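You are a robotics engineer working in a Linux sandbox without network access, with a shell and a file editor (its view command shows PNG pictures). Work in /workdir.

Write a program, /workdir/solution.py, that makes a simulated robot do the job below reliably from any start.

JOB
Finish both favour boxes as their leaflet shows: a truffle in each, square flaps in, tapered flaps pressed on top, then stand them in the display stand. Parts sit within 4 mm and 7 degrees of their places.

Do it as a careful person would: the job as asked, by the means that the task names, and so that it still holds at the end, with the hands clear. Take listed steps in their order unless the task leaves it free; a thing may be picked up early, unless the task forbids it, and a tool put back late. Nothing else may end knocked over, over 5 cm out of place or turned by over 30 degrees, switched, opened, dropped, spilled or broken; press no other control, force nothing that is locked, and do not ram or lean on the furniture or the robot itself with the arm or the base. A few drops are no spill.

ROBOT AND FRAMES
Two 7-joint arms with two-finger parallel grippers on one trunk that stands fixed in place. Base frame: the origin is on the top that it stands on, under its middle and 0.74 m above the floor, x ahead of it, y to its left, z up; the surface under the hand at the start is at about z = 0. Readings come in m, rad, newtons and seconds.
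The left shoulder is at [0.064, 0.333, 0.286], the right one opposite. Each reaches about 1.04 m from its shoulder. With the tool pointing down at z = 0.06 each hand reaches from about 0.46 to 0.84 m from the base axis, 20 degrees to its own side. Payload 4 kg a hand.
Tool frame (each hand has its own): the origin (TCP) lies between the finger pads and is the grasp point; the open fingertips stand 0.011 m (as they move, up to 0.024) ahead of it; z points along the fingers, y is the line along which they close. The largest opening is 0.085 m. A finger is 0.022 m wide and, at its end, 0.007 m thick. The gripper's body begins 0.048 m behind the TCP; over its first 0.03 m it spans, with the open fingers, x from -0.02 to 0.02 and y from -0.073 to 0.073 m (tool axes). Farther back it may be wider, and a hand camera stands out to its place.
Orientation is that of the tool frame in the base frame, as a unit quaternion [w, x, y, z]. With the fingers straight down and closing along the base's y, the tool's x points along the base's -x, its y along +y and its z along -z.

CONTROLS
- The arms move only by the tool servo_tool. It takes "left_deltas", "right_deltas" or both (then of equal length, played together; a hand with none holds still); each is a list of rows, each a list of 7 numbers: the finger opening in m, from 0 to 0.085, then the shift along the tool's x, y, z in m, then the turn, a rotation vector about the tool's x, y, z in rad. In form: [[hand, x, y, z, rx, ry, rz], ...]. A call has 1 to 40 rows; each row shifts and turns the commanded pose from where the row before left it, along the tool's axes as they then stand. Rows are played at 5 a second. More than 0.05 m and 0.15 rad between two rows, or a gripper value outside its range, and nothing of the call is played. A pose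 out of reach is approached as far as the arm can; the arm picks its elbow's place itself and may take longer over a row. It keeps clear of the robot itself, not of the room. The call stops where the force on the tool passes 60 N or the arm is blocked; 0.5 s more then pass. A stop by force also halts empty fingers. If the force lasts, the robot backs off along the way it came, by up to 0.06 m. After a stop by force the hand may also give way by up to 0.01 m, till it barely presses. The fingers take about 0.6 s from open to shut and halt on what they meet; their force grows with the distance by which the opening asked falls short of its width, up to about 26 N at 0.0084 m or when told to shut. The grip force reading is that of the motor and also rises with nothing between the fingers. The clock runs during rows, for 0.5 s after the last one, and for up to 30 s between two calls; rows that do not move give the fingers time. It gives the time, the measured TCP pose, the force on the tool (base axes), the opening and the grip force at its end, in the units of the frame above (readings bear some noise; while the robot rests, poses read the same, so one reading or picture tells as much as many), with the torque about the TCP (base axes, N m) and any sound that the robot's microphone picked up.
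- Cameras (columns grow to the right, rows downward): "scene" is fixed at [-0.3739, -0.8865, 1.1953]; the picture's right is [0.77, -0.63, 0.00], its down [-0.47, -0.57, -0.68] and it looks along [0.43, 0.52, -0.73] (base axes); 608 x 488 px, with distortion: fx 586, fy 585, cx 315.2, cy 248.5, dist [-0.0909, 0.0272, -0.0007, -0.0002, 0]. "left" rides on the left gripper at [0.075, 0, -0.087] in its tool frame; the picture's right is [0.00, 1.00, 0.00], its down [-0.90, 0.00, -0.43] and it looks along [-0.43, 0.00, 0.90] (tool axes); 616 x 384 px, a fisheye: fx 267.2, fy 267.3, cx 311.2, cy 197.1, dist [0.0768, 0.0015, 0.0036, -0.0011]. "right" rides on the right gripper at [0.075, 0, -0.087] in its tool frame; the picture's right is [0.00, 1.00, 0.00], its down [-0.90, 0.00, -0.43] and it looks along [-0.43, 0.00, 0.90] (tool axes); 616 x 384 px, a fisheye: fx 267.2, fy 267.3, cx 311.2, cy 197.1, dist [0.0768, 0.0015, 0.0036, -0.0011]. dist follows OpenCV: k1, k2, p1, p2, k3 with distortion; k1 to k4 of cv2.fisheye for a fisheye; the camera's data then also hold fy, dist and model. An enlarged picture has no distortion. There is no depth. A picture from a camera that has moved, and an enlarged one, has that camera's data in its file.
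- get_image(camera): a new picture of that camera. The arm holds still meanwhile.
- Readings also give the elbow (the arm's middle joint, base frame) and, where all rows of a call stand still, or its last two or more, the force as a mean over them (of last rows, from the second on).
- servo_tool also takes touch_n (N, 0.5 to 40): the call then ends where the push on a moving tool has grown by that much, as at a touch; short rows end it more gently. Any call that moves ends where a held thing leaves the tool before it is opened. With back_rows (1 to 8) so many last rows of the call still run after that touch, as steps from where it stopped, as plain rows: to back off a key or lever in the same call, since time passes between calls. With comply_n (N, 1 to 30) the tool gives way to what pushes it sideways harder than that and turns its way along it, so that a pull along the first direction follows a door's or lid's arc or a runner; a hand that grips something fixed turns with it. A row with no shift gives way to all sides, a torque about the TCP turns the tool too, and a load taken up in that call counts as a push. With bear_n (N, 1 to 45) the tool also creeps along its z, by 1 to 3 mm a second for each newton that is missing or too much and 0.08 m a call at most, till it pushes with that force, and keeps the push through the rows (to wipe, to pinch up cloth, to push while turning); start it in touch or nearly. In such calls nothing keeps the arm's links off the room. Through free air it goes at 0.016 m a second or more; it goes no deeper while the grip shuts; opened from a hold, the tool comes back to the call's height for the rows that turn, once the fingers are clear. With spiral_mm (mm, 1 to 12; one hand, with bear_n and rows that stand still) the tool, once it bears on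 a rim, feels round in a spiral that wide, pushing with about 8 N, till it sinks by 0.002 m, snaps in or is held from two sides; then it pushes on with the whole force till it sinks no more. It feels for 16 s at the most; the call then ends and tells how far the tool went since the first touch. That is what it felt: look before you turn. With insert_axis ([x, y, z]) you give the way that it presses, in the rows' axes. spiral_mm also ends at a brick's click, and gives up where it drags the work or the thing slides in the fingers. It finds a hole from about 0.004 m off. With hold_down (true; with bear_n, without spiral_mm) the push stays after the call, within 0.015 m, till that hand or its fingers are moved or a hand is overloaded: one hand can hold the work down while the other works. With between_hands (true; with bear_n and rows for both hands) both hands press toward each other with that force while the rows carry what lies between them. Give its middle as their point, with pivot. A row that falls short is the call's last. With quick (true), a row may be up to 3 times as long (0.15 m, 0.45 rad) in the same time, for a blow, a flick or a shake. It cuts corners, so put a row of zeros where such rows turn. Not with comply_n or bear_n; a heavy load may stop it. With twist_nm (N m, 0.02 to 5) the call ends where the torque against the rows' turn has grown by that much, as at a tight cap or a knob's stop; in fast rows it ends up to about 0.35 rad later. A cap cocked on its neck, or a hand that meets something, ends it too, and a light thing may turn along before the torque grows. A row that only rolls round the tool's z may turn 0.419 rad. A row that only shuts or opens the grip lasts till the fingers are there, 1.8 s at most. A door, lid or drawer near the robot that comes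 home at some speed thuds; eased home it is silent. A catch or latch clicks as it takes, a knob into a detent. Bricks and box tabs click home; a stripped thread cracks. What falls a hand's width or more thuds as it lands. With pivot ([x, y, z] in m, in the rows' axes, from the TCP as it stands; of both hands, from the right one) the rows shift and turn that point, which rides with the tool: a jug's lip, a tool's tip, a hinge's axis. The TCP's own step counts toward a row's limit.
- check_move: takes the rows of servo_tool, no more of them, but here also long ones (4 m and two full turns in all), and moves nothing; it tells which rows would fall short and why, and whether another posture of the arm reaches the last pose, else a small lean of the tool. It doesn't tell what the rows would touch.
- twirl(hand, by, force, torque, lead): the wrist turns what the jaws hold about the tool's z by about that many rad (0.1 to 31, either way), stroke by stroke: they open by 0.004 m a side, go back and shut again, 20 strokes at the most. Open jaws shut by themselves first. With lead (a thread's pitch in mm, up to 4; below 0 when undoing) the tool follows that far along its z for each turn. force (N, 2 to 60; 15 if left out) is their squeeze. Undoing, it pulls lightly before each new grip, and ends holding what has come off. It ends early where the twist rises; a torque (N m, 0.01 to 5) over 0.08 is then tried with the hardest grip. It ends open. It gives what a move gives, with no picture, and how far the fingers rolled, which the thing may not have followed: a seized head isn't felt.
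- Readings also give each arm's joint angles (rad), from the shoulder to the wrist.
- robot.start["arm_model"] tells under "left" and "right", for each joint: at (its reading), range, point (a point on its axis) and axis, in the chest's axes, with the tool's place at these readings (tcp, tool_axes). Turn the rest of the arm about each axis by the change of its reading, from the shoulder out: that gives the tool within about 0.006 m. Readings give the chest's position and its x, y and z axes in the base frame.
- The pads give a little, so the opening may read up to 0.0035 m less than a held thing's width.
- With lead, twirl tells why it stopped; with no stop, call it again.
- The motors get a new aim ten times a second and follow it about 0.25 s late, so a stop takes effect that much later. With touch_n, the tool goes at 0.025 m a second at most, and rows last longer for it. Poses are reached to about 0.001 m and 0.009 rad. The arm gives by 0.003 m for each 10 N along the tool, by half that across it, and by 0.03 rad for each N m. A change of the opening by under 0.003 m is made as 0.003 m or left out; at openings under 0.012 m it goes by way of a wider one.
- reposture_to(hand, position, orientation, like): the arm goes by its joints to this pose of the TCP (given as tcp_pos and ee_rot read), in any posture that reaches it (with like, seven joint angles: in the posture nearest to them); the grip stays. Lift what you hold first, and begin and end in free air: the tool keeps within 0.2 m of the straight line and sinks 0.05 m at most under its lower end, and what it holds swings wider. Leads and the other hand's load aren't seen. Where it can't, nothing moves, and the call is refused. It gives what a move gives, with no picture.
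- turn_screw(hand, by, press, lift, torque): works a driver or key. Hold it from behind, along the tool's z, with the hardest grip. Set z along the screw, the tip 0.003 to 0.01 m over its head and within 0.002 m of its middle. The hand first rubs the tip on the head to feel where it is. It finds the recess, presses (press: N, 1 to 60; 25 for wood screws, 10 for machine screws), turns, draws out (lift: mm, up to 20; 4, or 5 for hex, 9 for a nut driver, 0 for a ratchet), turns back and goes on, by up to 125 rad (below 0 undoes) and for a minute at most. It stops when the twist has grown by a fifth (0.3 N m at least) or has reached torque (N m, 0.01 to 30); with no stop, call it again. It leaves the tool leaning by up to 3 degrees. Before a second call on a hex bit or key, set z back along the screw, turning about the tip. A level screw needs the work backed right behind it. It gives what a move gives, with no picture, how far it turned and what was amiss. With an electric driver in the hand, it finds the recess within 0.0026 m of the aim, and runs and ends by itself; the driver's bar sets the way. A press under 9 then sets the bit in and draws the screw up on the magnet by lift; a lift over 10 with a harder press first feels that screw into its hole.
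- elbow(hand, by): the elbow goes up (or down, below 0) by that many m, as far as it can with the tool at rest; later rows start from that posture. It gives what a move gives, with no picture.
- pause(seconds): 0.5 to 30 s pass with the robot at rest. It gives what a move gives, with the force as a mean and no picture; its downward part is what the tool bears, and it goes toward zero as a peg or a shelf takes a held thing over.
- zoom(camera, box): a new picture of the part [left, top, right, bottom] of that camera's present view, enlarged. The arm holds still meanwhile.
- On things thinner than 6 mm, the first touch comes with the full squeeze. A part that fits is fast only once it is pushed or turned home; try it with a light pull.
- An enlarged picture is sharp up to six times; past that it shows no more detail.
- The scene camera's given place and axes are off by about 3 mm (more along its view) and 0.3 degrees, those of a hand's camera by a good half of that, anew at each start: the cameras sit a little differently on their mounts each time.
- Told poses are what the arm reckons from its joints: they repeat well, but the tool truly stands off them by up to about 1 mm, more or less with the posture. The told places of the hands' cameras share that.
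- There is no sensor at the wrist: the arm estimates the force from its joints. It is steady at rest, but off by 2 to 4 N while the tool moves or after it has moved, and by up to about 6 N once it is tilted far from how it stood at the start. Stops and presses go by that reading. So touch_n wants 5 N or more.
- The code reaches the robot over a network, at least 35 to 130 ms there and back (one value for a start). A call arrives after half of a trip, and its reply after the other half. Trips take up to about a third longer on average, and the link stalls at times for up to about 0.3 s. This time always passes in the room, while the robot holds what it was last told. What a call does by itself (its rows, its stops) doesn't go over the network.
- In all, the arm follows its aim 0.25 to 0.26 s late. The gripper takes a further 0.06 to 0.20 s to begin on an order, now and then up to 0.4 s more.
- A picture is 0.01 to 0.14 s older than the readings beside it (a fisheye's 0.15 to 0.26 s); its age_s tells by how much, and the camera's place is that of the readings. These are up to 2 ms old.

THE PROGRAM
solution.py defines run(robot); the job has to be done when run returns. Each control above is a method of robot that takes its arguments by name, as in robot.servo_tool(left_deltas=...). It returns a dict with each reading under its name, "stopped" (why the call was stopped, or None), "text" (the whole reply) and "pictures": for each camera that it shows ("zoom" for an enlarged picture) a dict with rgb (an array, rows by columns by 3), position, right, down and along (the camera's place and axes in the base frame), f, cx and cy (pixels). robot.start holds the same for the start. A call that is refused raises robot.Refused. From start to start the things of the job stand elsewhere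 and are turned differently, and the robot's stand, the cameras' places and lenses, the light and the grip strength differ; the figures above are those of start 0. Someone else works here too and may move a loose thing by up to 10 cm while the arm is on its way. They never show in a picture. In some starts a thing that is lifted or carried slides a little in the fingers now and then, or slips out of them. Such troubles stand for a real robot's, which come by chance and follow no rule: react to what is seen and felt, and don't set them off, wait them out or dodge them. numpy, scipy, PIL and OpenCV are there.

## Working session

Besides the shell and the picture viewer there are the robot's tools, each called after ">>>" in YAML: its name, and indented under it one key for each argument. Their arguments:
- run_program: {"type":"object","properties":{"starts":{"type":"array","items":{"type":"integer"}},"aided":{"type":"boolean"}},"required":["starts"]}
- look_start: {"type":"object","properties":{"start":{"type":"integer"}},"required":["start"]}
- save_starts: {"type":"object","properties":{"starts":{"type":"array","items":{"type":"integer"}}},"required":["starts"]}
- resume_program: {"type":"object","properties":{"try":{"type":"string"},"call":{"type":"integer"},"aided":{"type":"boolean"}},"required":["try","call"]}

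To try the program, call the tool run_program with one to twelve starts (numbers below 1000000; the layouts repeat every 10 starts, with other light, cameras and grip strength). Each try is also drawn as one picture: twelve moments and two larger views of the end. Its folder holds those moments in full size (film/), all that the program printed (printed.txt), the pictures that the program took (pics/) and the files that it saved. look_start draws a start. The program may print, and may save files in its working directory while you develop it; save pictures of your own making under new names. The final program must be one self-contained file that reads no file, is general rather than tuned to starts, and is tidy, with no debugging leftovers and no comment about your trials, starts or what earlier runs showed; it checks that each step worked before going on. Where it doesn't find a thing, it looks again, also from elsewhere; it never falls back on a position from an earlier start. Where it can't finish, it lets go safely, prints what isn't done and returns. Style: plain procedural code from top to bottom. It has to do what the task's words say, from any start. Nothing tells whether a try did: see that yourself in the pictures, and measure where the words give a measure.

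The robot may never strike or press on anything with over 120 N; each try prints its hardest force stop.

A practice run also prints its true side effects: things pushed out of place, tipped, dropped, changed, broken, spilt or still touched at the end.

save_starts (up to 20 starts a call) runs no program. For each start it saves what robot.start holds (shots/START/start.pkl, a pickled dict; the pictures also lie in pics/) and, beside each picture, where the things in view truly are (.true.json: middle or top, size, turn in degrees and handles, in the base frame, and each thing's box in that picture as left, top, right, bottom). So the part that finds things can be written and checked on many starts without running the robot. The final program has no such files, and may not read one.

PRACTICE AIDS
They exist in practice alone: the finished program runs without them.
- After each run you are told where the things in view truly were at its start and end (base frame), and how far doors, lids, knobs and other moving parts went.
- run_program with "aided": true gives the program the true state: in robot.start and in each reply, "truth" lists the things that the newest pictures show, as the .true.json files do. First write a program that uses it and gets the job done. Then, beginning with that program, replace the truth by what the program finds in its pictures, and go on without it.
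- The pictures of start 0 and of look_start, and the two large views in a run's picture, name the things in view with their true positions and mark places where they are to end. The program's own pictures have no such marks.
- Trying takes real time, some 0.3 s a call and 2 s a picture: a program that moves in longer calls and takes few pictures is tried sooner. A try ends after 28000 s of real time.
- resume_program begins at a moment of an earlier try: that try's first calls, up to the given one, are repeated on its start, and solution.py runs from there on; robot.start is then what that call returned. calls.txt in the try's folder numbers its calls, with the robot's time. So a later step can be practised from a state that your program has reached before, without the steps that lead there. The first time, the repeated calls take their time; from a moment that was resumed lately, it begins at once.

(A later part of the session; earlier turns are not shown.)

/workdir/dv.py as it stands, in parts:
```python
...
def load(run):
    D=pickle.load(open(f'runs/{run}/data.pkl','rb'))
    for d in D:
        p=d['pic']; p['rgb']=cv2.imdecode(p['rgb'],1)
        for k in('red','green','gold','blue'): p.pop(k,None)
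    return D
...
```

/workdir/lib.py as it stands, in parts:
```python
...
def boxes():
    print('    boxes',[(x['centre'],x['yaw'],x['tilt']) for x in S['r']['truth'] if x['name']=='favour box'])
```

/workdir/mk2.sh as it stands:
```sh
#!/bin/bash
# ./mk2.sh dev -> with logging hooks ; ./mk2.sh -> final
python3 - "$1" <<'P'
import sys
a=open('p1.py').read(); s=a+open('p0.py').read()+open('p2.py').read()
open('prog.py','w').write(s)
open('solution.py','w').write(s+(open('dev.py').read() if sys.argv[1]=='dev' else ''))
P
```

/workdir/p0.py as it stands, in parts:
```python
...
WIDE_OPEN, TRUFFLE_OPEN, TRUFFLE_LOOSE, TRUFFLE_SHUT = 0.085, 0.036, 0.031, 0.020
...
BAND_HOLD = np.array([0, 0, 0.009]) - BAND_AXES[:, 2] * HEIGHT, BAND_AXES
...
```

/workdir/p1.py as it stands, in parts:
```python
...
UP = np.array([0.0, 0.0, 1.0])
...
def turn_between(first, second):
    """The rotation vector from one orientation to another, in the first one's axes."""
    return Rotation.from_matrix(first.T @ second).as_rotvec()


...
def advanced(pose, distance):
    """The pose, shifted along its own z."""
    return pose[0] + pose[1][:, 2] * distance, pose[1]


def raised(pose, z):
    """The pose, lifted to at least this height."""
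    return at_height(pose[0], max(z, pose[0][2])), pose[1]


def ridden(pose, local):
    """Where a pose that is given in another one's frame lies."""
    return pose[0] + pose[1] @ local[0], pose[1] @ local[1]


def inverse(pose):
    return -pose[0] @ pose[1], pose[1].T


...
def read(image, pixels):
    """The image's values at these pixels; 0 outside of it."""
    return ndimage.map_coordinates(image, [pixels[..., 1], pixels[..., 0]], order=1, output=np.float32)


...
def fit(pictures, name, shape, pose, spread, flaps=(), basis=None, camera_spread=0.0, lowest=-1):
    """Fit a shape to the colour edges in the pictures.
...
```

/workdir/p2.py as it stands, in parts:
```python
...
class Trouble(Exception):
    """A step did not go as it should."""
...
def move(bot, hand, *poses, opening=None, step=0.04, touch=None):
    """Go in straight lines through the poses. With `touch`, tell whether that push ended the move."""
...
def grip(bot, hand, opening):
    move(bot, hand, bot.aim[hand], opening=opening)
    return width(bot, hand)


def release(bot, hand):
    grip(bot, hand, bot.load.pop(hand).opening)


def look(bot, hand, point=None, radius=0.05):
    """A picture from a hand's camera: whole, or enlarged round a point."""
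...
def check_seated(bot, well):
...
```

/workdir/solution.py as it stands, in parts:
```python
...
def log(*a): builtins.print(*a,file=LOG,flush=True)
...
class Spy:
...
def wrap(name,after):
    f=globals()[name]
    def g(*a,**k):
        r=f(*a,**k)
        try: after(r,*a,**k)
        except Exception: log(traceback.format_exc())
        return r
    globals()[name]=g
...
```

```bash
cd /workdir && cat p2.py
```

```text
# ---------------------------------------------------------------- the robot

class Trouble(Exception):
    """A step did not go as it should."""


def connect(robot):
    """What the program keeps track of about the robot, for each hand.

    `aim` is the commanded pose. `load` tells of a held thing: where it can be
    set down safely and, for a box, its pose in the tool's frame.
    """
    bot = SimpleNamespace(robot=robot, reply=robot.start, clicks=0,
                          aim={}, opening={}, load={}, camera={}, camera_offset={}, shoulder={})
    for hand in ("left", "right"):
        position, axes = bot.aim[hand] = measured(bot, hand)
        picture = robot.start["pictures"][hand]
        bot.opening[hand] = min(width(bot, hand), WIDE_OPEN)
        bot.camera[hand] = {**picture, "position": (picture["position"] - position) @ axes,
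                            **{axis: picture[axis] @ axes for axis in ("right", "down", "along")}}
        bot.camera_offset[hand] = np.zeros(3)
        bot.shoulder[hand] = np.add(robot.start["chest position"], robot.start["arm_model"][hand]["point"][0])
    return bot


def measured(bot, hand):
    w, x, y, z = bot.reply[f"{hand}_ee_rot"]
    return np.array(bot.reply[f"{hand}_tcp_pos"]), Rotation.from_quat([x, y, z, w]).as_matrix()


def width(bot, hand):
    return bot.reply[f"{hand}_gripper_width"]


def rows_through(start, poses, opening, step=0.04, turn=0.12):
    rows = []
    for (position, axes), (end, end_axes) in zip([start, *poses], poses):
        twist = turn_between(axes, end_axes)
        count = int(max(np.linalg.norm(end - position) / step, np.linalg.norm(twist) / turn)) + 1
        rows += [np.r_[opening, (end - position) @ axes @ rotation(twist * k / count) / count, twist / count].tolist()
                 for k in range(count)]
    return rows


def in_reach(bot, hand, *poses):
    rows = rows_through(bot.aim[hand], poses, bot.opening[hand], 0.1, 0.3)
    return "every row is in reach" in bot.robot.check_move(**{f"{hand}_deltas": rows})["text"]


def move(bot, hand, *poses, opening=None, step=0.04, touch=None):
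    """Go in straight lines through the poses. With `touch`, tell whether that push ended the move."""
    opening = bot.opening[hand] = bot.opening[hand] if opening is None else opening
    rows = rows_through(bot.aim[hand], poses, opening, step) + [[opening] + [0.0] * 6] * 2
    options = {"touch_n": touch} if touch else {}
    for first in range(0, len(rows), 40):
        bot.reply = bot.robot.servo_tool(**{f"{hand}_deltas": rows[first:first + 40]}, **options)
        bot.clicks += bot.reply["text"].count("click")
        stopped = bot.reply["stopped"] or ""
        if stopped or "out of reach" in bot.reply["text"]:
            bot.aim[hand] = measured(bot, hand)
            if "as much as was asked" in stopped:
                return True
            if "left the tool" in stopped:
                bot.load.pop(hand, None)
                raise Trouble(f"what the {hand} hand held slipped out of it")
            raise Trouble(f"the {hand} hand stopped short ({stopped or 'out of reach'})")
    # The rows are relative, so what is known of the aim drifts; in free air the readings correct it.
    (position, axes), (reached, reached_axes) = poses[-1], measured(bot, hand)
    if np.linalg.norm(bot.reply[f"{hand}_ft_force"]) < 4:
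        position = (position + reached) / 2
        axes = axes @ rotation(turn_between(axes, reached_axes) / 4)
    bot.aim[hand] = position, axes
    return False


def grip(bot, hand, opening):
    move(bot, hand, bot.aim[hand], opening=opening)
    return width(bot, hand)


def release(bot, hand):
    grip(bot, hand, bot.load.pop(hand).opening)


def look(bot, hand, point=None, radius=0.05):
    """A picture from a hand's camera: whole, or enlarged round a point."""
    position, axes = measured(bot, hand)
    camera = bot.camera[hand]
    if point is None:
        picture = bot.robot.get_image(camera=hand)["pictures"][hand]
    else:
        point = (point - position) @ axes
        size = np.array(camera["rgb"].shape[1::-1])
        half = np.clip(radius / pixel_size(camera, point), 32, 150)
        middle = np.clip(project(camera, point), half, size - half)
        box = np.r_[middle - half, middle + half].astype(int).tolist()
        picture = bot.robot.zoom(camera=hand, box=box)["pictures"]["zoom"]
    return {**picture, "position": picture["position"] + axes @ bot.camera_offset[hand],
            "hand": (position, axes, width(bot, hand))}


def at_rest(bot, hand):
    return np.linalg.norm(bot.aim[hand][0] - REST[hand][0]) < 0.01


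def rest(bot, hand):
    """Rise, go out of the way, and there put the arm into its working posture."""
    if at_rest(bot, hand):
        return
    position, axes = raised(bot.aim[hand], HIGH)
    move(bot, hand, raised(bot.aim[hand], CLEAR), (np.array([0.25, *position[1:]]), axes))
    if in_reach(bot, hand, WAY_IN[hand][0], REST[hand]):
        move(bot, hand, WAY_IN[hand][0], REST[hand])
    position, axes = REST[hand]
    x, y, z, w = Rotation.from_matrix(axes).as_quat().tolist()
    bot.reply = bot.robot.reposture_to(hand=hand, position=position.tolist(), orientation=[w, x, y, z],
                                       like=POSTURE[hand])
    bot.aim[hand] = measured(bot, hand)
    if not at_rest(bot, hand):
        raise Trouble(f"the {hand} hand did not get to its rest")


def route_to(bot, hand, pose):
    route = WAY_IN[hand] if at_rest(bot, hand) else [raised(bot.aim[hand], CLEAR)]
    if np.linalg.norm(turn_between(route[-1][1], pose[1])) > 2:
        route = route + [((route[-1][0] + raised(pose, CLEAR)[0]) / 2, WAY_IN[hand][-1][1])]
    return route + [raised(pose, CLEAR), pose]


def go(bot, hand, pose, opening=None):
    """Travel to a pose over the things on the top; an arm that has wound itself up rests first."""
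    if not in_reach(bot, hand, *route_to(bot, hand, pose)):
        rest(bot, hand)
    move(bot, hand, *route_to(bot, hand, pose), opening=opening)


def with_retries(step, bot, *arguments, tries=4):
    for _ in range(tries - 1):
        try:
            return step(bot, *arguments)
        except Trouble as trouble:
            print(f"Trying again: {trouble}.")
    return step(bot, *arguments)


def let_go(bot, hand):
    """Set down whatever a hand still holds, and take the hand away."""
    if hand in bot.load:
        pose = bot.load[hand].safe_place
        move(bot, hand, raised(bot.aim[hand], 0.3), raised(pose, 0.3), raised(pose, pose[0][2] + 0.06))
        move(bot, hand, pose, step=0.005, touch=5)
        release(bot, hand)
    rest(bot, hand)


# ---------------------------------------------------------------- finding the boxes and the stand

def search_cradle(bot, scene, hand, count):
    """Look from one viewpoint after another till this many boxes are seen base up; farthest left first."""
    for viewpoint in CRADLE_VIEWS[hand]:
        go(bot, hand, viewpoint)
        boxes = []
        for spot in red_spots(look(bot, hand), BASE_IN_CRADLE + 0.01)[:count + 2]:
            picture = look(bot, hand, at_height(spot, 0.115), 0.08)
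            box = cradled_box_in(picture, scene.stages, spot, range(-180, 0, 10), 0.02)
            if box.match > 0.55 and all(np.linalg.norm(box.pose[0] - other.pose[0]) > SIDE for other in boxes):
                boxes.append(box)
            if len(boxes) == count:
                scene.boxes = sorted(boxes, key=lambda box: -box.pose[0][1])
                return
    raise Trouble("the boxes are not to be seen in their cradle")


def search_stand(bot, scene, count):
    """Find this many empty wells, as poses with x along the stand; farthest left first."""
    for viewpoint in STAND_VIEWS:
        go(bot, "left", viewpoint)
        wells = rectangles(look(bot, "left"), "green", WELL_FLOOR, [WELL, WELL])
        if len(wells) == count:
            wells.sort(key=lambda well: -well[0][1])
            along = heading(wells[1][0] - wells[0][0] if count == 2 else scene.wells[0][1][:, 0])
            scene.wells = [(middle, frame(UP, level(nearest_turn(angle + 45, along, 90)))) for middle, angle in wells]
            return
    raise Trouble("the stand's wells are not to be seen")


def mouth_heading(box):
    return nearest_turn(heading(box.pose[1][:, 0]), -90, 180)


def inspect(bot, scene, hand, index, viewpoint, opening=None):
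    """Bring a box's record up to date from close by; `viewpoint` gives the hand's pose for a box."""
    for _ in range(3):
        box = scene.boxes[index]
        go(bot, hand, viewpoint(box), opening)
        picture = look(bot, hand, box.pose[0], 0.05)
        seen = cradled_box_in(picture, scene.stages, box.pose[0], [mouth_heading(box)], 0.016)
        if seen.match < 0.6:
            search_cradle(bot, scene, hand, len(scene.boxes))
            continue
        seen.picture = picture
        scene.boxes[index] = seen
        if np.linalg.norm(seen.pose[0] - box.pose[0]) < 0.012:
            return seen
    raise Trouble("a box is not where it was seen")


def calibrate(bot, scene, hand, viewpoints):
    """Find how the camera truly sits on the hand, from views of an open box with the hand turned differently."""
    views = [inspect(bot, scene, hand, 1, viewpoint, WIDE_OPEN) for viewpoint in viewpoints]
    both = fit([view.picture for view in views], "red", box_shape, views[-1].pose, CRADLE_PLAY,
               STAGES["open"], camera_spread=0.003, lowest=CRADLE_TOP)
    if both.match > 0.6 and np.abs(both.offset).max() < 0.006:
        bot.camera_offset[hand] = bot.camera_offset[hand] + both.offset


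# ---------------------------------------------------------------- truffles

def camera_over(box):
    """The left hand's pose that puts its camera straight over a box."""
    return at_height(box.pose[0] + [0.075, 0, 0], CLEAR), down(-170)


def fingers_over(box):
    """The left hand's pose over a box, its fingers toward the tapered flaps."""
    return at_height(box.pose[0] + [0.01, -0.02, 0], CLEAR), down(mouth_heading(box) + ACROSS_TAPERS)


def search_truffles(bot, scene):
    for viewpoint in TRUFFLE_VIEWS:
        go(bot, "left", viewpoint, TRUFFLE_OPEN)
        picture = look(bot, "left")
        scene.tray = tray_in(picture) or scene.tray
        truffles = truffles_in(picture, scene)
        if truffles:
            return sorted(truffles, key=lambda place: -place[1])
    raise Trouble("no truffle is to be seen")


def room_for_hand(bot, scene, pose):
    """The least gap between the hand and the top, leaflet, right arm, boxes and cradle."""
    balls, radii = pose[0] + HAND_BALLS[:, :3] @ pose[1].T, HAND_BALLS[:, 3]
    x, z = balls[:, 0], balls[:, 2]
    posts = [(bot.shoulder["right"], 0.05, 0, 0.2), (bot.shoulder["right"], 0.075, 0.2, 1)]
    for box in scene.boxes:
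        posts += [(box.pose[0], 0.05, 0, 0.16), (box.pose[0], 0.085, 0, CRADLE_TOP)]
    gaps = [z - radii, 0.315 + 0.4 * np.minimum(z, 0.4) - x - radii]
    for middle, radius, bottom, top in posts:
        across = np.linalg.norm(balls[:, :2] - middle[:2], axis=1) - radius
        gaps.append((np.hypot(np.maximum(across, 0), np.maximum(z - top, 0)) - radii)[z > bottom])
    return np.concatenate(gaps).min()


def deepest_pinch(scene, truffle, axes):
    """Where the fingertips get farthest round a truffle without meeting anything: cover, tip, swept points."""
    fingers = np.array([[x, side * (TRUFFLE_OPEN / 2 + y), z] for x in np.linspace(-0.011, 0.011, 5)
                        for side in (-1, 1) for y in (-0.006, -0.001, 0.004, 0.008) for z in (0, -0.006, -0.012)])
    shifts = np.array([[aside, 0, depth] for aside in (0, 0.004, -0.004, 0.008, -0.008)
                       for depth in np.arange(0.008, -0.0035, -0.001)])
    points = truffle + (shifts[:, None] + fingers) @ axes.T
    free = (points[..., 2] - floor_under(points, scene, 0.003)).min(1) > 0.0009
    covers = np.where(free, np.minimum(shifts[:, 2], 0.011 - np.abs(shifts[:, 0])), -np.inf)
    best = np.argmax(covers - np.abs(shifts[:, 0]) / 5)
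    return covers[best], truffle + axes @ shifts[best], points[best]


def truffle_grasps(bot, scene, truffle, others):
    """Poses for pinching a truffle, best first, each with how far the pads reach past its middle."""
    grasps = []
    for angle in range(-180, 31, 15):
        for lean in (0, -15, 15, -25, 25, 35, 45):
            axes = pointing_down(*truffle, angle, lean)[1]
            cover, tip, points = deepest_pinch(scene, truffle, axes)
            pose = advanced((tip, axes), -tip_length(TRUFFLE_WIDTH))
            room = min(room_for_hand(bot, scene, advanced(pose, -back)) for back in (0, 0.05, 0.1))
            apart = all(np.linalg.norm((points - other)[:, :2], axis=1).min() > 0.016 for other in others)
            failed = any(np.linalg.norm(pose[0] - position) < 0.02 and np.linalg.norm(turn_between(axes, tried)) < 0.6
                         for position, tried in scene.failed_pinches)
            if np.isfinite(cover) and room > 0.003 and apart:
                rating = (1000 * min(cover, 0.007) + 300 * min(room - 0.025, 0)
                          - abs(lean) / 12 - abs(angle + 90) / 100 - 10 * failed)
                grasps.append((rating, pose, cover))
    return [grasp[1:] for grasp in sorted(grasps, key=lambda grasp: -grasp[0])]


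def pinch_truffle(bot, scene):
    """Close the left fingers on a truffle; gives the grip's depth, the truffle's place and the others'."""
    truffle, *others = search_truffles(bot, scene)
    for pose, depth in truffle_grasps(bot, scene, truffle, others):
        if in_reach(bot, "left", raised(advanced(pose, -0.1), CLEAR), advanced(pose, -0.1), pose):
            break
    else:
        raise Trouble("the truffle is out of reach")
    scene.failed_pinches.append(pose)
    move(bot, "left", raised(advanced(pose, -0.1), CLEAR), advanced(pose, -0.1))
    for back in (0.06, 0.024):
        blocked = move(bot, "left", advanced(pose, -back), step=0.02, touch=8)
        picture = look(bot, "left", truffle, 0.035)
        shifts = [on_plane(picture, pixel, truffle[2])[0] - truffle for pixel, _ in golden_spots(picture)]
        shift = min(shifts, key=np.linalg.norm, default=None)
        if blocked or shift is None or np.linalg.norm(shift) > 0.007:
            move(bot, "left", advanced(pose, -0.1))
            raise Trouble("the way to the truffle is blocked" if blocked else "the truffle is no longer in its place")
    pose = pose[0] + shift, pose[1]
    if move(bot, "left", advanced(pose, -0.02), pose, step=0.005, touch=6):
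        depth -= (pose[0] - bot.aim["left"][0]) @ pose[1][:, 2] + 0.001
        move(bot, "left", advanced(bot.aim["left"], -0.001))
    if depth < -0.004 or grip(bot, "left", TRUFFLE_SHUT) < TRUFFLE_SHUT + 0.0015:
        grip(bot, "left", TRUFFLE_OPEN)
        move(bot, "left", advanced(bot.aim["left"], -0.1), step=0.02)
        raise Trouble("the fingers missed the truffle")
    scene.failed_pinches.pop()
    bot.load["left"] = SimpleNamespace(safe_place=bot.aim["left"], opening=TRUFFLE_LOOSE)
    return depth, truffle, others


def pick_truffle(bot, scene):
    """Lift a truffle. One that a wall keeps the fingers from is first set into the open part of the tray."""
    depth, truffle, others = pinch_truffle(bot, scene)
    if depth < 0.004 and scene.tray:
        middle, axes = scene.tray
        places = [at_height(middle + axes[:, 0] * along, TRAY_FLOOR + TRUFFLE_RISE + 0.002) for along in (-0.03, 0, 0.03)]
        free = [place for place in places if all(np.linalg.norm(place - other) > 0.045 for other in others)]
        place = min(free or places, key=lambda place: np.linalg.norm(place - truffle - [0, 0.03, 0]))
        start = bot.aim["left"]
        end = start[0] + place - truffle, start[1]
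        in_tray = beyond(truffle, scene.tray, TRAY_HALF) < -TRUFFLE_RISE
        height = start[0][2] + (0.002 if in_tray else 0.03)
        if room_for_hand(bot, scene, end) > 0.003 and np.linalg.norm(place - truffle) < 0.2:
            move(bot, "left", raised(start, height), raised(end, height), end, step=0.008)
            release(bot, "left")
            move(bot, "left", advanced(end, -0.1), step=0.02)
            pinch_truffle(bot, scene)
    move(bot, "left", advanced(bot.aim["left"], -0.1), step=0.02)


def drop_truffle(bot, box):
    """Lower the truffle between the flaps and let it go; close to its shoulder the hand has to lean."""
    away = unit(at_height(box.pose[0] - bot.shoulder["left"], 0))
    for lean in (0, 10, 20):
        axes = rotation(np.cross(UP, away) * np.radians(lean)) @ fingers_over(box)[1]
        low = advanced((box.pose[0] + 0.02 * UP, axes), -0.016)
        high = low[0] + 0.04 * UP, axes
        if in_reach(bot, "left", high, (low[0] - 0.01 * away - 0.005 * UP, axes)):
            break
    move(bot, "left", high)
    move(bot, "left", low, step=0.01)
    release(bot, "left")
    move(bot, "left", high, step=0.02)


def fill(bot, scene, index):
    if "left" not in bot.load:
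        box = inspect(bot, scene, "left", index, camera_over, TRUFFLE_OPEN)
        if truffle_inside(box.picture, box.pose):
            return
        pick_truffle(bot, scene)
    box = inspect(bot, scene, "left", index, fingers_over)
    if width(bot, "left") < TRUFFLE_SHUT + 0.0015:
        release(bot, "left")
        raise Trouble("the truffle slipped from the fingers")
    drop_truffle(bot, box)
    box = inspect(bot, scene, "left", index, camera_over, TRUFFLE_OPEN)
    if not truffle_inside(box.picture, box.pose):
        raise Trouble("the truffle is not in the box")


# ---------------------------------------------------------------- flaps

def fingertips_at(box, turn, opening, height):
    """The right hand's pose with its fingertips at this height over a box's base."""
    position = at_height(box.pose[0], BASE_IN_CRADLE + height + tip_length(opening))
    return position, down(mouth_heading(box) + turn)


def across_squares(box):
    return fingertips_at(box, ACROSS_SQUARES, WIDE_OPEN, 0.06)


def across_tapers(box):
    return fingertips_at(box, ACROSS_TAPERS, WIDE_OPEN, 0.06)


def fold(bot, box, turn, openings, height, press):
    """Straddle two flaps, fold them in by closing the fingers just over the base, and press them down."""
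    move(bot, "right", fingertips_at(box, turn, openings[0], 0.04), opening=openings[0])
    if move(bot, "right", fingertips_at(box, turn, openings[0], height), step=0.005, touch=8):
        move(bot, "right", fingertips_at(box, turn, openings[0], 0.04))
        raise Trouble("the fingers met a flap on their way down")
    for opening in openings[1:]:
        move(bot, "right", fingertips_at(box, turn, opening, height), opening=opening)
    move(bot, "right", fingertips_at(box, turn, openings[-1], -press), step=0.002)
    move(bot, "right", fingertips_at(box, turn, openings[-1], 0.04), step=0.01)


def fold_squares(bot, scene, index):
    """Each flap clicks as it catches; the pair is pressed again if it isn't both heard and seen to be in."""
    clicks = bot.clicks
    for press in (0.0015, 0.0025):
        box = inspect(bot, scene, "right", index, across_squares, WIDE_OPEN)
        fold(bot, box, ACROSS_SQUARES, (0.064, 0.055, 0.045, 0.036), 0.005, press)
        box = inspect(bot, scene, "right", index, across_tapers, WIDE_OPEN)
        flat = box.stage == "squares in" and np.degrees(box.flaps[:2]).min() > 80
        if flat and bot.clicks - clicks >= 2:
            return
    if not flat and bot.clicks - clicks < 2:
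        raise Trouble("the square flaps do not stay in")


def fold_tapers(bot, scene, index):
    clicks = bot.clicks
    for press in (0.0015, 0.0025):
        box = inspect(bot, scene, "right", index, across_tapers, WIDE_OPEN)
        fold(bot, box, ACROSS_TAPERS, (0.08, 0.067, 0.053, 0.04, 0.016), 0.0065, press)
        box = inspect(bot, scene, "right", index, across_tapers, WIDE_OPEN)
        if box.stage == "closed" and bot.clicks - clicks >= 2:
            return
    if box.stage != "closed" and bot.clicks - clicks < 2:
        raise Trouble("the tapered flaps do not stay down")


# ---------------------------------------------------------------- from the cradle to the stand

def held_box(bot, hand):
    """Fit the box in a hand anew, since it may have slid; gives its pose in the base frame."""
    tool, load = measured(bot, hand), bot.load[hand]
    guess = ridden(tool, load.pose)
    along, radius = (0.02, 0.05) if hand == "right" else (0.04, 0.07)
    picture = look(bot, hand, advanced(guess, along)[0], radius)
    fits = [fit([picture], "red", box_shape, (guess[0] + tool[1] @ [x, 0, z], guess[1]), JAW_PLAY, basis=tool[1])
            for x, z in ((0, 0), (0, 0.006), (0, 0.012), (0.006, 0), (-0.006, 0))]
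    best = max(fits, key=lambda box: box.support)
    if best.match < 0.5:
        raise Trouble(f"the box is not in the {hand} hand as it should be")
    load.pose = ridden(inverse(tool), best.pose)
    return best.pose


def lift_box(bot, scene):
    """Take the nearest box out of the cradle by the sides of its base."""
    box = inspect(bot, scene, "right", -1, across_tapers, WIDE_OPEN)
    pose = at_height(box.pose[0], BASE_IN_CRADLE - 0.003), across_tapers(box)[1]
    if move(bot, "right", pose, opening=0.07, step=0.015, touch=8):
        raise Trouble("the fingers met the box on their way down")
    if not SIDE - 0.002 < grip(bot, "right", SIDE - 0.0025) < SIDE + 0.007:
        grip(bot, "right", 0.07)
        raise Trouble("the fingers missed the box")
    bot.load["right"] = SimpleNamespace(pose=BASE_HOLD, safe_place=pose, opening=0.08)
    scene.boxes.pop()
    move(bot, "right", raised(pose, 0.16), step=0.01)
    move(bot, "right", raised(pose, 0.28))
    held_box(bot, "right")
    move(bot, "right", pointing_down(0.27, -0.05, HIGH, -45), ridden(OFFERED, inverse(BASE_HOLD)))


def pass_box(bot, scene):
    """With the left hand, take the box that the right one holds out by the band at its mouth."""
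    move(bot, "right", ridden(OFFERED, inverse(BASE_HOLD)))
    route = WAY_IN["left"][:1] if at_rest(bot, "left") else []
    move(bot, "left", *route, advanced(ridden(OFFERED, inverse(BAND_HOLD)), -0.06), opening=0.04)
    box = held_box(bot, "right")
    seen = fit([look(bot, "left", advanced(box, 0.08)[0], 0.08)], "red", box_shape, box,
               [0.002, 0.003, 0.001, 0.02, 0.01, 0.02])
    pose = ridden(seen.pose if seen.match > 0.5 else box, inverse(BAND_HOLD))
    move(bot, "left", advanced(pose, -0.03), opening=0.03)
    move(bot, "left", pose, step=0.015)
    if not 0.0006 < grip(bot, "left", 0.0) < 0.006:
        grip(bot, "left", 0.03)
        move(bot, "left", advanced(pose, -0.06))
        raise Trouble("the left fingers missed the box's band")
    bot.load["left"] = SimpleNamespace(pose=BAND_HOLD, opening=0.03,
                                       safe_place=ridden(scene.wells[-1], inverse(BAND_HOLD)))
    release(bot, "right")
    move(bot, "right", advanced(bot.aim["right"], -0.06))
    move(bot, "right", WAY_IN["right"][0])


def well_in(picture, well):
    shift, _ = best_shift(picture, "green", well_shape(), well, grid(0.02, 0.002))
    return fit([picture], "green", well_shape, (well[0] + shift, well[1]), [0.005, 0.005, 0, 0, 0, 0.1])


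def seat_box(bot, scene):
    """Lower the held box into the farthest of the empty wells, and let it go there."""
    load = bot.load["left"]
    move(bot, "left", STAND_VIEWS[0])
    for back, height in ((0.04, 0.06), (0.025, 0.025)):
        middle, axes = well = scene.wells[-1]
        move(bot, "left", ridden((middle + axes @ [-back, 0, height], axes), inverse(load.pose)))
        held_box(bot, "left")
        seen = well_in(look(bot, "left", middle, 0.06), well)
        if seen.match < 0.3:
            search_stand(bot, scene, len(scene.wells))
            raise Trouble("the well is no longer in its place")
        scene.wells[-1] = seen.pose
    position, axes = ridden(scene.wells[-1], inverse(load.pose))
    move(bot, "left", (position + 0.02 * UP, axes), step=0.015)
    move(bot, "left", (position - 0.007 * UP, axes), step=0.002, touch=5)
    if bot.aim["left"][0][2] > position[2] + 0.006:
        move(bot, "left", raised(bot.aim["left"], 0.22), step=0.015)
        raise Trouble("the box did not sink into the well")
    release(bot, "left")
    move(bot, "left", raised(bot.aim["left"], 0.2), step=0.015)


def check_seated(bot, well):
    seen = fit([look(bot, "left", well[0] + 0.04 * UP, 0.07)], "red", box_shape, well,
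               [0.004, 0.004, 0.002, 0.05, 0.05, 0.1])
    offset = seen.pose[0] - well[0]
    turn = np.degrees(np.linalg.norm(turn_between(well[1], seen.pose[1])))
    if seen.match < 0.5 or np.linalg.norm(offset[:2]) > 0.004 or offset[2] > 0.008 or turn > 5:
        raise Trouble("a box does not stand true in its well")


def display(bot, scene):
    """Take the next box from wherever it has got to into the next well."""
    if not bot.load:
        rest(bot, "left")
        lift_box(bot, scene)
    if "left" not in bot.load:
        pass_box(bot, scene)
    rest(bot, "right")
    seat_box(bot, scene)
    check_seated(bot, scene.wells.pop())


# ---------------------------------------------------------------- the job

def run(robot):
    bot = connect(robot)
    scene = SimpleNamespace(boxes=[], wells=[], tray=None, failed_pinches=[], stages=["open"])
    undone = ["filling the boxes", "folding the square flaps", "folding the tapered flaps", "standing the boxes"]
    try:
        rest(bot, "right")
        rest(bot, "left")
        with_retries(search_stand, bot, scene, 2)
        with_retries(search_cradle, bot, scene, "left", 2)
        with_retries(calibrate, bot, scene, "left", (fingers_over, camera_over))
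        for index in (0, 1):
            with_retries(fill, bot, scene, index, tries=8)
        undone.pop(0)

        rest(bot, "left")
        with_retries(calibrate, bot, scene, "right", (across_tapers, across_squares))
        scene.stages = ["open", "squares in"]
        for index in (1, 0):
            with_retries(fold_squares, bot, scene, index)
        undone.pop(0)

        scene.stages = ["squares in", "closed"]
        for index in (0, 1):
            with_retries(fold_tapers, bot, scene, index)
        undone.pop(0)

        scene.stages = ["closed"]
        while scene.wells:
            with_retries(display, bot, scene)
        print("Both boxes are filled, closed and standing in the stand.")
    except (Trouble, robot.Refused) as trouble:
        print(f"Stopping: {trouble}. Not done: {', '.join(undone)}.")

    for hand in sorted(bot.aim, key=lambda hand: hand in bot.load):
        try:
            let_go(bot, hand)
        except (Trouble, robot.Refused) as trouble:
            print(f"The {hand} hand stays where it is: {trouble}.")
```

```bash
cd /workdir && ls runs | tr '\n' ' ' && echo && grep -l "left the tool" runs/*/log.txt; for f in $(grep -l "left the tool" runs/*/log.txt); do echo == $f; grep -B4 -A1 "left the tool" $f | sed 's/  */ /g; s/head pan, tilt: \[[^]]*\]//' | cut -c1-190; done; grep -h "check_seated" runs/01[45]*/log.txt | sed 's/  */ /g' | cut -c1-140
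```

```text
002_start1 003_start1 004_start1 005_start1 006_start1 007_start1 008_start1 009_start3 010_start0 010_start1 010_start2 010_start4 010_start5 010_start6 010_start7 010_start8 010_start9 011_start0 012_start0 012_start2 013_start20 013_start21 013_start23 013_start24 013_start25 013_start26 013_start27 013_start28 013_start29 014_start23 014_start25 014_start30 014_start31 014_start32 014_start33 014_start34 014_start35 014_start36 014_start37 014_start38 014_start39 015_start34 015_start37 015_start42 015_start46 
runs/013_start29/log.txt
runs/014_start33/log.txt
runs/014_start37/log.txt
== runs/013_start29/log.txt
46 t97 l [ 95.2 -225.2 31.7] F [-0.2 0.3 0.7] w24.5 g19 [ 1.5 0.9 0.3 1.6 -0.7 0.8 -1.3] 
 pinch depth 7.0
47 t99 l [ 116.6 -212.5 128.1] F [-0.3 -1.8 -2. ] w24.5 g19 [ 1.6 0.7 0.4 1.5 -0.6 1. -1.4] 
 MOVED wrapped truffle [0.112, -0.215, 0.111] -12.0 -> [0.157, -0.273, 0.018] -22.0 51
48 t102 l [137. 9.1 205. ] F [-0.4 -1.2 -1.1] w20.0 g0 [ 1.5 0.2 0.3 2. -0.1 0.9 -0.6]  stopped in row 13 (left hand): the held thing left the tool; the commanded pose is now the measured on
PRINT Trying again: the left hand stopped short (stopped in row 13 (left hand): the held thing left the tool; the commanded pose is now the measured one).
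 MOVED wrapped truffle [0.157, -0.273, 0.018] -22.0 -> [0.141, -0.281, 0.011] -143.0 103
== runs/014_start33/log.txt
27 t52 l [ 68.5 -167.4 31.1] F [ 0.3 -0.8 0.4] w35.7 g0 [ 1.3 0.8 -0.5 1.7 0.5 0.8 -0.9]
28 t53 l [ 68.5 -167.5 31.2] F [ 0.2 -0.9 0.6] w24.9 g21 [ 1.3 0.8 -0.5 1.7 0.5 0.8 -0.9]
 pinch depth 8.0
 MOVED wrapped truffle [0.069, -0.168, 0.015] -47.0 -> [0.092, -0.188, 0.016] 117.0 96
29 t54 l [ 67.9 -167.4 131.2] F [ 0.1 -1. -1.2] w20.0 g0 [ 1.2 0.7 -0.6 1.6 0.4 1. -0.8] stopped in row 7 (left hand): the held thing left the tool; the commanded pose is now the measured on
PRINT Trying again: the left hand stopped short (stopped in row 7 (left hand): the held thing left the tool; the commanded pose is now the measured one).
31 t60 l [187.5 176. 205.2] F [-0.2 -0.5 0.3] w36.0 g0 [-0.6 0.5 -1.9 2.3 0.5 1.1 1.3]
== runs/014_start37/log.txt
53 t88 l [ 98.5 -221.6 31.6] F [ 0. -0.9 -0.9] w36.4 g0 [ 1.1 0.9 -0.5 1.6 0.2 0.6 -2. ]
54 t89 l [ 98.5 -221.6 31.7] F [-0.1 -1. -0.8] w24.1 g18 [ 1.1 0.9 -0.5 1.6 0.2 0.6 -2. ]
 pinch depth 7.0
55 t91 l [ 121. -208.7 128.4] F [-0.2 -0.4 -2. ] w24.1 g17 [ 1. 0.7 -0.5 1.5 0.1 0.9 -2. ]
57 t94 l [123.1 -76.5 204.7] F [ 0.5 -1. -0.4] w18.9 g0 [ 0.8 0.5 -0.8 1.8 0.3 1. -1.4] heard: thud stopped in row 9 (left hand): the held thing left the tool; the commanded pose is now the 
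PRINT Trying again: the left hand stopped short (stopped in row 9 (left hand): the held thing left the tool; the commanded pose is now the measured one).
59 t100 l [190.6 44.8 205.2] F [-1.6 -0.6 0.8] w35.7 g0 [ 0.1 0.8 -1.7 2. 0.8 1.3 0.9]
 fit 36 check_seated 0.95 [ 211.2 -251.1 9.8] -99.0 err base [ 1.2 0.7 -2. ] mouth [ 1.7 1. -2. ] roll 0.1 [90.7, 89.6, 89.7, 89.7]
 fit 45 check_seated 0.95 [ 230. -121.8 10.9] -98.4 err base [ 1. 0.4 -0.9] mouth [ 1.5 0.9 -0.9] roll 0.7 [90.7, 89.6, 89.7, 89.7]
 fit 36 check_seated 0.95 [ 221.6 -235.4 15.2] -92.4 err base [-1.4 2.6 3.4] mouth [-1. 2.2 3.4] roll -0.7 [89.6, 90.7, 89.7, 89.7]
 fit 45 check_seated 0.95 [ 227.6 -106.4 15.1] -92.4 err base [-1.7 3.1 3.4] mouth [-1.2 2.5 3.4] roll 0.1 [90.7, 89.6, 89.7, 89.7]
 fit 39 check_seated 0.96 [ 216.4 -253.3 11.6] -84.6 err base [-0.1 -0.3 -0.2] mouth [ 0.4 -0.8 -0.2] roll -0.4 [89.7, 89.7, 89.7, 89.7]
 fit 48 check_seated 0.95 [ 202.6 -125.3 10.4] -84.6 err base [ 0.1 -0. -1.3] mouth [-0.4 0.2 -1.3] roll -0.3 [90.7, 89.6, 89.7, 89.7]
 fit 42 check_seated 0.91 [ 255.5 -214.2 10.4] -85.0 err base [ 0. -2.2 -1.4] mouth [ 0.3 -1.8 -1.4] roll -0.7 [90.7, 89.6, 89.7, 89.7]
 fit 51 check_seated 0.90 [243.8 -85.1 10.3] -84.7 err base [-0.2 -2.1 -1.4] mouth [ 0.1 -1.7 -1.4] roll 0.4 [90.7, 89.6, 89.7, 89.7]
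 fit 36 check_seated 0.96 [ 248.1 -234. 10.1] -91.0 err base [ 0.1 1. -1.6] mouth [ 0.5 1.2 -1.6] roll 0.6 [90.7, 89.6, 89.7, 89.7]
 fit 45 check_seated 0.96 [ 250.6 -104.2 9.4] -91.5 err base [ 0.1 0.8 -2.3] mouth [ 0.5 1. -2.3] roll -0.6 [90.7, 89.6, 89.7, 89.7]
 fit 40 check_seated 0.83 [ 207.8 -249.1 8.6] -99.0 err base [-2. 2.9 -3.2] mouth [-0.7 2. -3.2] roll -1.6 [90.7, 89.6, 89.7, 89.7]
 fit 49 check_seated 0.96 [ 226.8 -122.3 9.8] -99.1 err base [-1.2 1.9 -1.9] mouth [-0.7 1.6 -1.9] roll -0.1 [90.7, 89.6, 89.7, 89.7]
 fit 36 check_seated 0.96 [ 254.3 -317.6 9.7] -82.4 err base [-0.7 -2.4 -2. ] mouth [-0.2 -2. -2. ] roll 0.2 [90.7, 89.6, 89.7, 89.7]
 fit 45 check_seated 0.96 [ 238.6 -188.2 9.5] -82.7 err base [-1.1 -2.2 -2.2] mouth [-0.6 -1.8 -2.2] roll 0.6 [90.7, 89.6, 89.7, 89.7]
 fit 36 check_seated 0.87 [ 224.7 -239.6 9.8] -92.4 err base [ 0.9 -1.1 -2. ] mouth [ 1.3 -0.7 -2. ] roll 0.1 [90.7, 89.6, 89.7, 89.7]
 fit 45 check_seated 0.90 [ 229.8 -110.6 10.3] -92.2 err base [ 0.8 -1.1 -1.5] mouth [ 1.2 -0.7 -1.5] roll 0.3 [90.7, 89.6, 89.7, 89.7]
 fit 36 check_seated 0.94 [ 207.2 -327. 10.4] -94.4 err base [ 1.4 1. -1.3] mouth [ 1.4 1.2 -1.4] roll -0.3 [90.7, 89.6, 89.7, 89.7]
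 fit 45 check_seated 0.92 [ 217. -197.8 9.9] -94.0 err base [ 0.7 1.2 -1.9] mouth [ 0.6 1.4 -1.9] roll 0.2 [90.7, 89.6, 89.7, 89.7]
 fit 40 check_seated 0.92 [ 227.4 -227.9 12. ] -95.9 err base [1.4 0.8 0.2] mouth [1.9 1. 0.2] roll -0.1 [89.7, 89.7, 89.7, 89.7]
 fit 49 check_seated 0.82 [238.9 -96.3 9.7] -96.5 err base [ 1.4 -4.1 -8.3] mouth [ 1.3 -4.8 -8.3] roll -0.7 [89.7, 89.7, 89.6, 89.7]
 fit 36 check_seated 0.95 [ 243.1 -244.8 11.5] -92.8 err base [-0.7 -0.3 -0.3] mouth [-0.4 -0.6 -0.3] roll -0.3 [90.7, 89.6, 89.7, 89.7]
 fit 45 check_seated 0.96 [ 249.1 -114.2 12.4] -92.9 err base [-0.4 0.3 0.6] mouth [-0.1 0.1 0.6] roll 0.4 [90.7, 89.6, 89.7, 89.7]
 fit 36 check_seated 0.96 [ 253.9 -317.4 9.7] -82.6 err base [-1.1 -1.7 -2. ] mouth [-0.6 -1.4 -2. ] roll 0.0 [89.6, 90.7, 89.7, 89.7]
 fit 45 check_seated 0.95 [ 238.8 -188.8 9.7] -82.7 err base [-1.2 -1.8 -2. ] mouth [-0.6 -1.6 -2. ] roll 0.6 [89.6, 90.7, 89.7, 89.7]
 fit 36 check_seated 0.94 [ 204.6 -252.1 11. ] -90.6 err base [-0.9 0.4 -0.7] mouth [-1.1 1.8 -0.7] roll -0.6 [90.7, 89.6, 89.7, 89.7]
 fit 45 check_seated 0.90 [ 205.4 -122.5 10.6] -90.5 err base [-0.1 0.5 -1.1] mouth [ 0.5 1.1 -1.1] roll 0.3 [90.7, 89.6, 89.7, 89.7]
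 fit 36 check_seated 0.96 [ 247.5 -236.3 12.2] -91.4 err base [ 0. -0.6 0.5] mouth [-0.2 0.9 0.4] roll 0.3 [90.7, 89.6, 89.7, 89.7]
 fit 45 check_seated 0.95 [ 249.8 -107.1 11.8] -91.4 err base [ -17.5 -16.6 -107.7] mouth [ 18.1 19.1 126.8] roll -55.0 [89.7, 89.7, 89.6, 8
 fit 36 check_seated 0.95 [ 206. -329.4 8.9] -95.0 err base [ 0.2 0.1 -2.8] mouth [ 0.4 -0.2 -2.8] roll -1.7 [90.7, 89.6, 89.7, 89.7]
 fit 45 check_seated 0.94 [ 215.6 -199.8 9.1] -94.9 err base [-0.7 0.2 -2.6] mouth [-1. 0.7 -2.6] roll -0.8 [90.7, 89.6, 89.7, 89.7]
```

```bash
cd /workdir && grep -l -E "check_seated.*(-8\.3\]|107\.7)" runs/01[45]*/log.txt; ls runs/015_start42 runs/014_start39; for f in $(grep -l -E "check_seated.*(-8\.3\]|107\.7)" runs/01[45]*/log.txt); do echo $f; tail -22 $f | sed 's/  */ /g; s/head pan, tilt: \[[^]]*\]//' | cut -c1-190; done
```

```text
runs/014_start38/log.txt
runs/015_start42/log.txt
runs/014_start39:
calls.txt
data.pkl
film
film.png
log.txt
pics
printed.txt
solution.py

runs/015_start42:
calls.txt
data.pkl
film
film.png
log.txt
pics
printed.txt
solution.py
runs/014_start38/log.txt
192 t312 l [320.3 99.7 478.7] F [ 1.1 -2.8 -4.9] w1.0 g36 [-0.3 0.2 0. 2.4 -1.4 1.9 2.6]
193 t314 r [321. -26.7 460.1] F [ 4.4 -3.1 3.3] w80.5 g0 [-0.1 0.3 -0.2 2.4 -1.6 1.7 0.3]
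194 t315 r [321.2 -85.3 450.3] F [ 3.5 -1.5 2.6] w80.5 g0 [-0.3 0.3 -0.1 2.4 -1.4 1.8 0.4]
195 t319 r [ 301.6 -399.5 381.4] F [-1.1 0.4 0.4] w80.5 g0 [-0.4 -0.1 -0.1 1.8 -0. 1.5 -0.7]
196 t321 r [ 261.6 -399.4 380.9] F [ 0.8 -0.1 -0.8] w80.5 g0 [-0.4 -0.2 -0.1 1.8 -0. 1.6 -0.7]
197 t323 r [ 220.5 -649.2 349.9] F [ 1.3 0.9 -0.2] w80.5 g0 [-0.8 0.1 0.4 1.6 -0. 1.4 -0.4]
198 t327 l [231.2 -20.6 330.2] F [ 2.1 -0.5 0.2] w1.0 g36 [ 0.1 0. -0.8 1.8 -0.2 1. 0.7]
199 t329 l [243.5 -55.8 201.9] F [-0.1 -1.5 -0.2] w1.0 g36 [ 0.3 0.3 -0.8 2. 0.1 0.6 0.5]
 held 45 left [-43. -0.5 124.2] [0.1 0.6 0.7] match 0.84 err base [-18.4 -1.6 -93. ] mouth [ 18.5 26.9 142.3] roll -55.0 [89.7, 89.7, 89.6, 89.6]
 fit 46 well_in 0.50 [238.4 -98. 11. ] -95.1 [([0.231, -0.163, 0.011], -95.0)]
202 t330 l [239.9 -69.4 168. ] F [-0.3 -1.3 0. ] w1.0 g35 [ 0.4 0.4 -0.7 2. 0.2 0.5 0.5]
 held 47 left [-43.3 -0.9 125.7] [0.6 0.5 1.4] match 0.92 err base [ 1.3 1.1 -1.4] mouth [ 0.4 1.1 -1.4] roll -0.4 [89.7, 89.7, 89.6, 89.6]
 fit 48 well_in 0.47 [238.6 -97.8 11. ] -95.1 [([0.231, -0.163, 0.011], -95.0)]
205 t332 l [240.4 -94.3 163.9] F [ 0.5 0.4 -1. ] w1.0 g35 [ 0.5 0.5 -0.7 2. 0.2 0.5 0.4]
 MOVED favour box [0.239, -0.099, 0.094] 84.0 -> [0.238, -0.099, 0.073] 84.0 1
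206 t335 l [239.3 -93.9 143.3] F [-0.4 -0.1 1.5] w1.0 g36 [ 0.5 0.5 -0.7 2. 0.2 0.4 0.4] stopped in row 13 (left hand): the force on the tool changed by as much as was asked; the commanded p
207 t337 l [239.3 -93.9 143.2] F [-0.5 -0.2 0.5] w30.1 g0 [ 0.5 0.5 -0.7 2. 0.2 0.4 0.4]
208 t338 l [239.9 -93.4 200.3] F [-0.3 -0.6 -0.9] w30.1 g0 [ 0.4 0.4 -0.8 1.9 0.1 0.6 0.4]
 fit 49 check_seated 0.82 [238.9 -96.3 9.7] -96.5 err base [ 1.4 -4.1 -8.3] mouth [ 1.3 -4.8 -8.3] roll -0.7 [89.7, 89.7, 89.6, 89.7]
210 t341 l [199.9 -92.4 379.1] F [-0.9 -0.4 -0.5] w30.1 g0 [ 0.4 0.2 -0.9 1.6 -0. 1.2 0.5]
211 t346 l [319.8 420.1 380.3] F [-0.4 -1. 1.3] w30.1 g0 [-0.2 -0.1 0.2 1.7 0. 1.5 1.9]
PRINT Both boxes are filled, closed and standing in the stand.
runs/015_start42/log.txt
195 t310 r [319.8 -85.9 449.7] F [0.7 0.2 2.9] w80.3 g0 [-0.2 0.3 0. 2.4 -1.4 1.8 0.4]
196 t314 r [ 300.7 -400.2 380.5] F [ 0.2 0.7 -0.4] w80.3 g0 [-0.3 -0.1 0. 1.8 0. 1.5 -0.8]
197 t316 r [ 250.3 -400.2 380. ] F [ 1.9 -0.4 1.3] w80.3 g0 [-0.3 -0.3 0. 1.8 0. 1.6 -0.7]
199 t319 r [ 220.3 -650.5 350.2] F [1.6 0.2 0.7] w80.3 g0 [-0.7 0.1 0.5 1.6 -0.1 1.4 -0.4]
200 t320 r [ 219.5 -650.1 350. ] F [1.2 0. 0.5] w80.3 g0 [-0.8 0.1 0.4 1.6 -0. 1.4 -0.4]
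201 t323 l [229.2 -19.6 329.9] F [-2.9 2. 2.2] w1.2 g20 [-0.1 0. -1.1 1.8 -0.2 1. 0.7]
202 t325 l [251.7 -64.7 202. ] F [ 1. -1.2 -0.1] w1.2 g21 [ 0.3 0.4 -0.9 2. 0.2 0.6 0.3]
 held 41 left [ 2.2 -0.9 -2.3] [0.1 0.2 0.2] match 0.96 err base [-16.6 -6.6 -92.5] mouth [ 19.1 28.1 141.9] roll -54.8 [89.7, 89.7, 89.6, 89.6]
 fit 42 well_in 0.49 [ 250.6 -106.6 11. ] -91.1 [([0.249, -0.17, 0.011], -91.0)]
205 t327 l [250.1 -76.9 164.2] F [-0.8 0.7 1.4] w1.2 g21 [ 0.4 0.5 -0.8 2. 0.3 0.5 0.2]
 held 43 left [ 2.2 -0.8 -2.3] [0. 0.2 0.3] match 0.96 err base [ -17.4 -9.7 -101.8] mouth [ 18.5 24.6 132.7] roll -54.8 [89.7, 89.7, 89.6, 89.6]
 fit 44 well_in 0.46 [ 250.3 -106.4 11. ] -91.1 [([0.249, -0.17, 0.011], -91.0)]
208 t328 l [ 249.6 -101.3 158.4] F [-2.2 0.8 0.7] w1.2 g21 [ 0.5 0.5 -0.7 2. 0.4 0.5 0.2]
 MOVED favour box [0.25, -0.106, 0.092] 89.0 -> [0.25, -0.106, 0.073] 89.0 0
209 t332 l [ 249.5 -101.9 138.9] F [-1.9 1.6 3.1] w1.2 g21 [ 0.5 0.5 -0.7 2. 0.4 0.4 0.2] stopped in row 12 (left hand): the force on the tool changed by as much as was asked; the commanded 
210 t333 l [ 249.5 -102. 138.9] F [-2.2 1.5 2.7] w30.1 g0 [ 0.5 0.5 -0.7 2. 0.4 0.4 0.2]
211 t335 l [ 249.6 -100.8 200.2] F [ 0.2 -2. 1.2] w30.1 g0 [ 0.4 0.4 -0.8 1.9 0.3 0.6 0.2]
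 fit 45 check_seated 0.95 [ 249.8 -107.1 11.8] -91.4 err base [ -17.5 -16.6 -107.7] mouth [ 18.1 19.1 126.8] roll -55.0 [89.7, 89.7, 89.6, 89.7]
PRINT Both boxes are filled, closed and standing in the stand.
213 t337 l [ 249.9 -101.4 380.4] F [-1.6 -1.5 0.5] w30.1 g0 [ 0.3 0.3 -0.9 1.5 0.1 1.2 0.4]
215 t342 l [260.3 519.6 379.8] F [-0.5 -1.8 -0.5] w30.1 g0 [-0.7 -0.1 0.1 1.7 0. 1.5 1.8]
216 t342 l [260.2 519.6 379.8] F [-0.5 -1.6 -0.4] w30.1 g0 [-0.7 -0.1 0.1 1.7 0. 1.5 1.8]
```

```bash
cd /workdir && cp p1.py p1_v2.py && cp p2.py p2_v2.py && cp p0.py p0_v2.py && python3 - <<'P'
s=open('p2.py').read()
def rep(a,b):
    global s
    assert s.count(a)==1,(s.count(a),a)
    s=s.replace(a,b)
rep('''                bot.load.pop(hand, None)
                raise Trouble(f"what the {hand} hand held slipped out of it")
''','''                bot.load.clear()
                raise Trouble("the held thing slipped out of the fingers")
''')
rep('''    scene.boxes.pop()
    move(bot, "right", raised(pose, 0.16), step=0.01)''','''    move(bot, "right", raised(pose, 0.16), step=0.01)''')
rep('''def pass_box(bot, scene):
    """With the left hand, take the box that the right one holds out by the band at its mouth."""
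''','''def take_band(bot, scene, box):
    """Close the left fingers on the band at the mouth of the box that has this pose."""
    pose = ridden(box, inverse(BAND_HOLD))
    move(bot, "left", advanced(pose, -0.03), opening=0.03)
    move(bot, "left", pose, step=0.015)
    if not 0.0006 < grip(bot, "left", 0.0) < 0.006:
        grip(bot, "left", 0.03)
        move(bot, "left", advanced(pose, -0.06))
        raise Trouble("the left fingers missed the box's band")
    bot.load["left"] = SimpleNamespace(pose=BAND_HOLD, opening=0.03,
                                       safe_place=ridden(scene.wells[-1], inverse(BAND_HOLD)))


def pass_box(bot, scene):
    """Take the box that the right hand holds out into the left one."""
''')
rep('''    pose = ridden(seen.pose if seen.match > 0.5 else box, inverse(BAND_HOLD))
    move(bot, "left", advanced(pose, -0.03), opening=0.03)
    move(bot, "left", pose, step=0.015)
    if not 0.0006 < grip(bot, "left", 0.0) < 0.006:
        grip(bot, "left", 0.03)
        move(bot, "left", advanced(pose, -0.06))
        raise Trouble("the left fingers missed the box's band")
    bot.load["left"] = SimpleNamespace(pose=BAND_HOLD, opening=0.03,
                                       safe_place=ridden(scene.wells[-1], inverse(BAND_HOLD)))
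    release(bot, "right")
''','''    take_band(bot, scene, seen.pose if seen.match > 0.5 else box)
    release(bot, "right")
''')
rep('''def check_seated(bot, well):
    seen = fit([look(bot, "left", well[0] + 0.04 * UP, 0.07)], "red", box_shape, well,
               [0.004, 0.004, 0.002, 0.05, 0.05, 0.1])
    offset = seen.pose[0] - well[0]
    turn = np.degrees(np.linalg.norm(turn_between(well[1], seen.pose[1])))
    if seen.match < 0.5 or np.linalg.norm(offset[:2]) > 0.004 or offset[2] > 0.008 or turn > 5:
        raise Trouble("a box does not stand true in its well")
''','''def check_seated(bot, scene):
    """See that the box stands true in its well; one that doesn't is lifted again."""
    middle, axes = scene.wells[-1]
    position, tool_axes = bot.aim["left"]
    for shift in ([0, 0, 0], [-0.04, 0, 0.02], [0, 0.04, 0.02]):
        move(bot, "left", (position + axes @ shift, tool_axes))
        seen = fit([look(bot, "left", middle + 0.04 * UP, 0.07)], "red", box_shape, (middle, axes),
                   [0.004, 0.004, 0.002, 0.05, 0.05, 0.1])
        if seen.match > 0.5:
            break
    else:
        raise Trouble("the box is not to be seen in its well")
    offset, turn = seen.pose[0] - middle, turn_between(axes, seen.pose[1])
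    if np.linalg.norm(offset[:2]) > 0.005 or offset[2] > 0.008 or np.linalg.norm(turn) > np.radians(5):
        take_band(bot, scene, seen.pose)
        move(bot, "left", raised(bot.aim["left"], 0.22), step=0.015)
        raise Trouble("the box does not stand true in its well")
''')
rep('''    check_seated(bot, scene.wells.pop())
''','''    check_seated(bot, scene)
    scene.boxes.pop()
    scene.wells.pop()
''')
open('p2.py','w').write(s)
P
cat > dev_drop.py <<'P'

# ---- practice: open the fingers somewhere on the truffle's way
import random
DROPS={'n':0}
_get=Spy.__getattr__
def getattr2(s,name):
    f=_get(s,name)
    if name!='servo_tool': return f
    def g(**k):
        rows=k.get('left_deltas')
        if rows and rows[0][0]==TRUFFLE_SHUT and DROPS['n']<3:
            way=np.linalg.norm(np.array(rows)[:,1:4],axis=1).sum()
            if way>0.06 and RNG.random()<(0.2 if way<0.11 else 1):
                i=RNG.randrange(len(rows)-2); DROPS['n']+=1
                log('PRINT   DROP',i,'of',len(rows)-2)
                r=dict(f(**{**k,'left_deltas':rows[:i]+[[0.04]+x[1:] for x in rows[i:i+4]]}))
                r['stopped']='the held thing left the tool'
                return r
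        return f(**k)
    return g
Spy.__getattr__=getattr2
wrap('fill',lambda *a:DROPS.update(n=0))
_cal=calibrate
def calibrate(bot,scene,hand,views):
    global RNG
    RNG=random.Random(int(bot.robot.start['pictures']['scene']['rgb'].sum()))
    if hand=='right': raise Trouble('end of the drop test')
    return _cal(bot,scene,hand,views)
P
./mk2.sh dev && cat dev_drop.py >> solution.py && python3 -c "import solution" && echo ok
```

```text
ok
```

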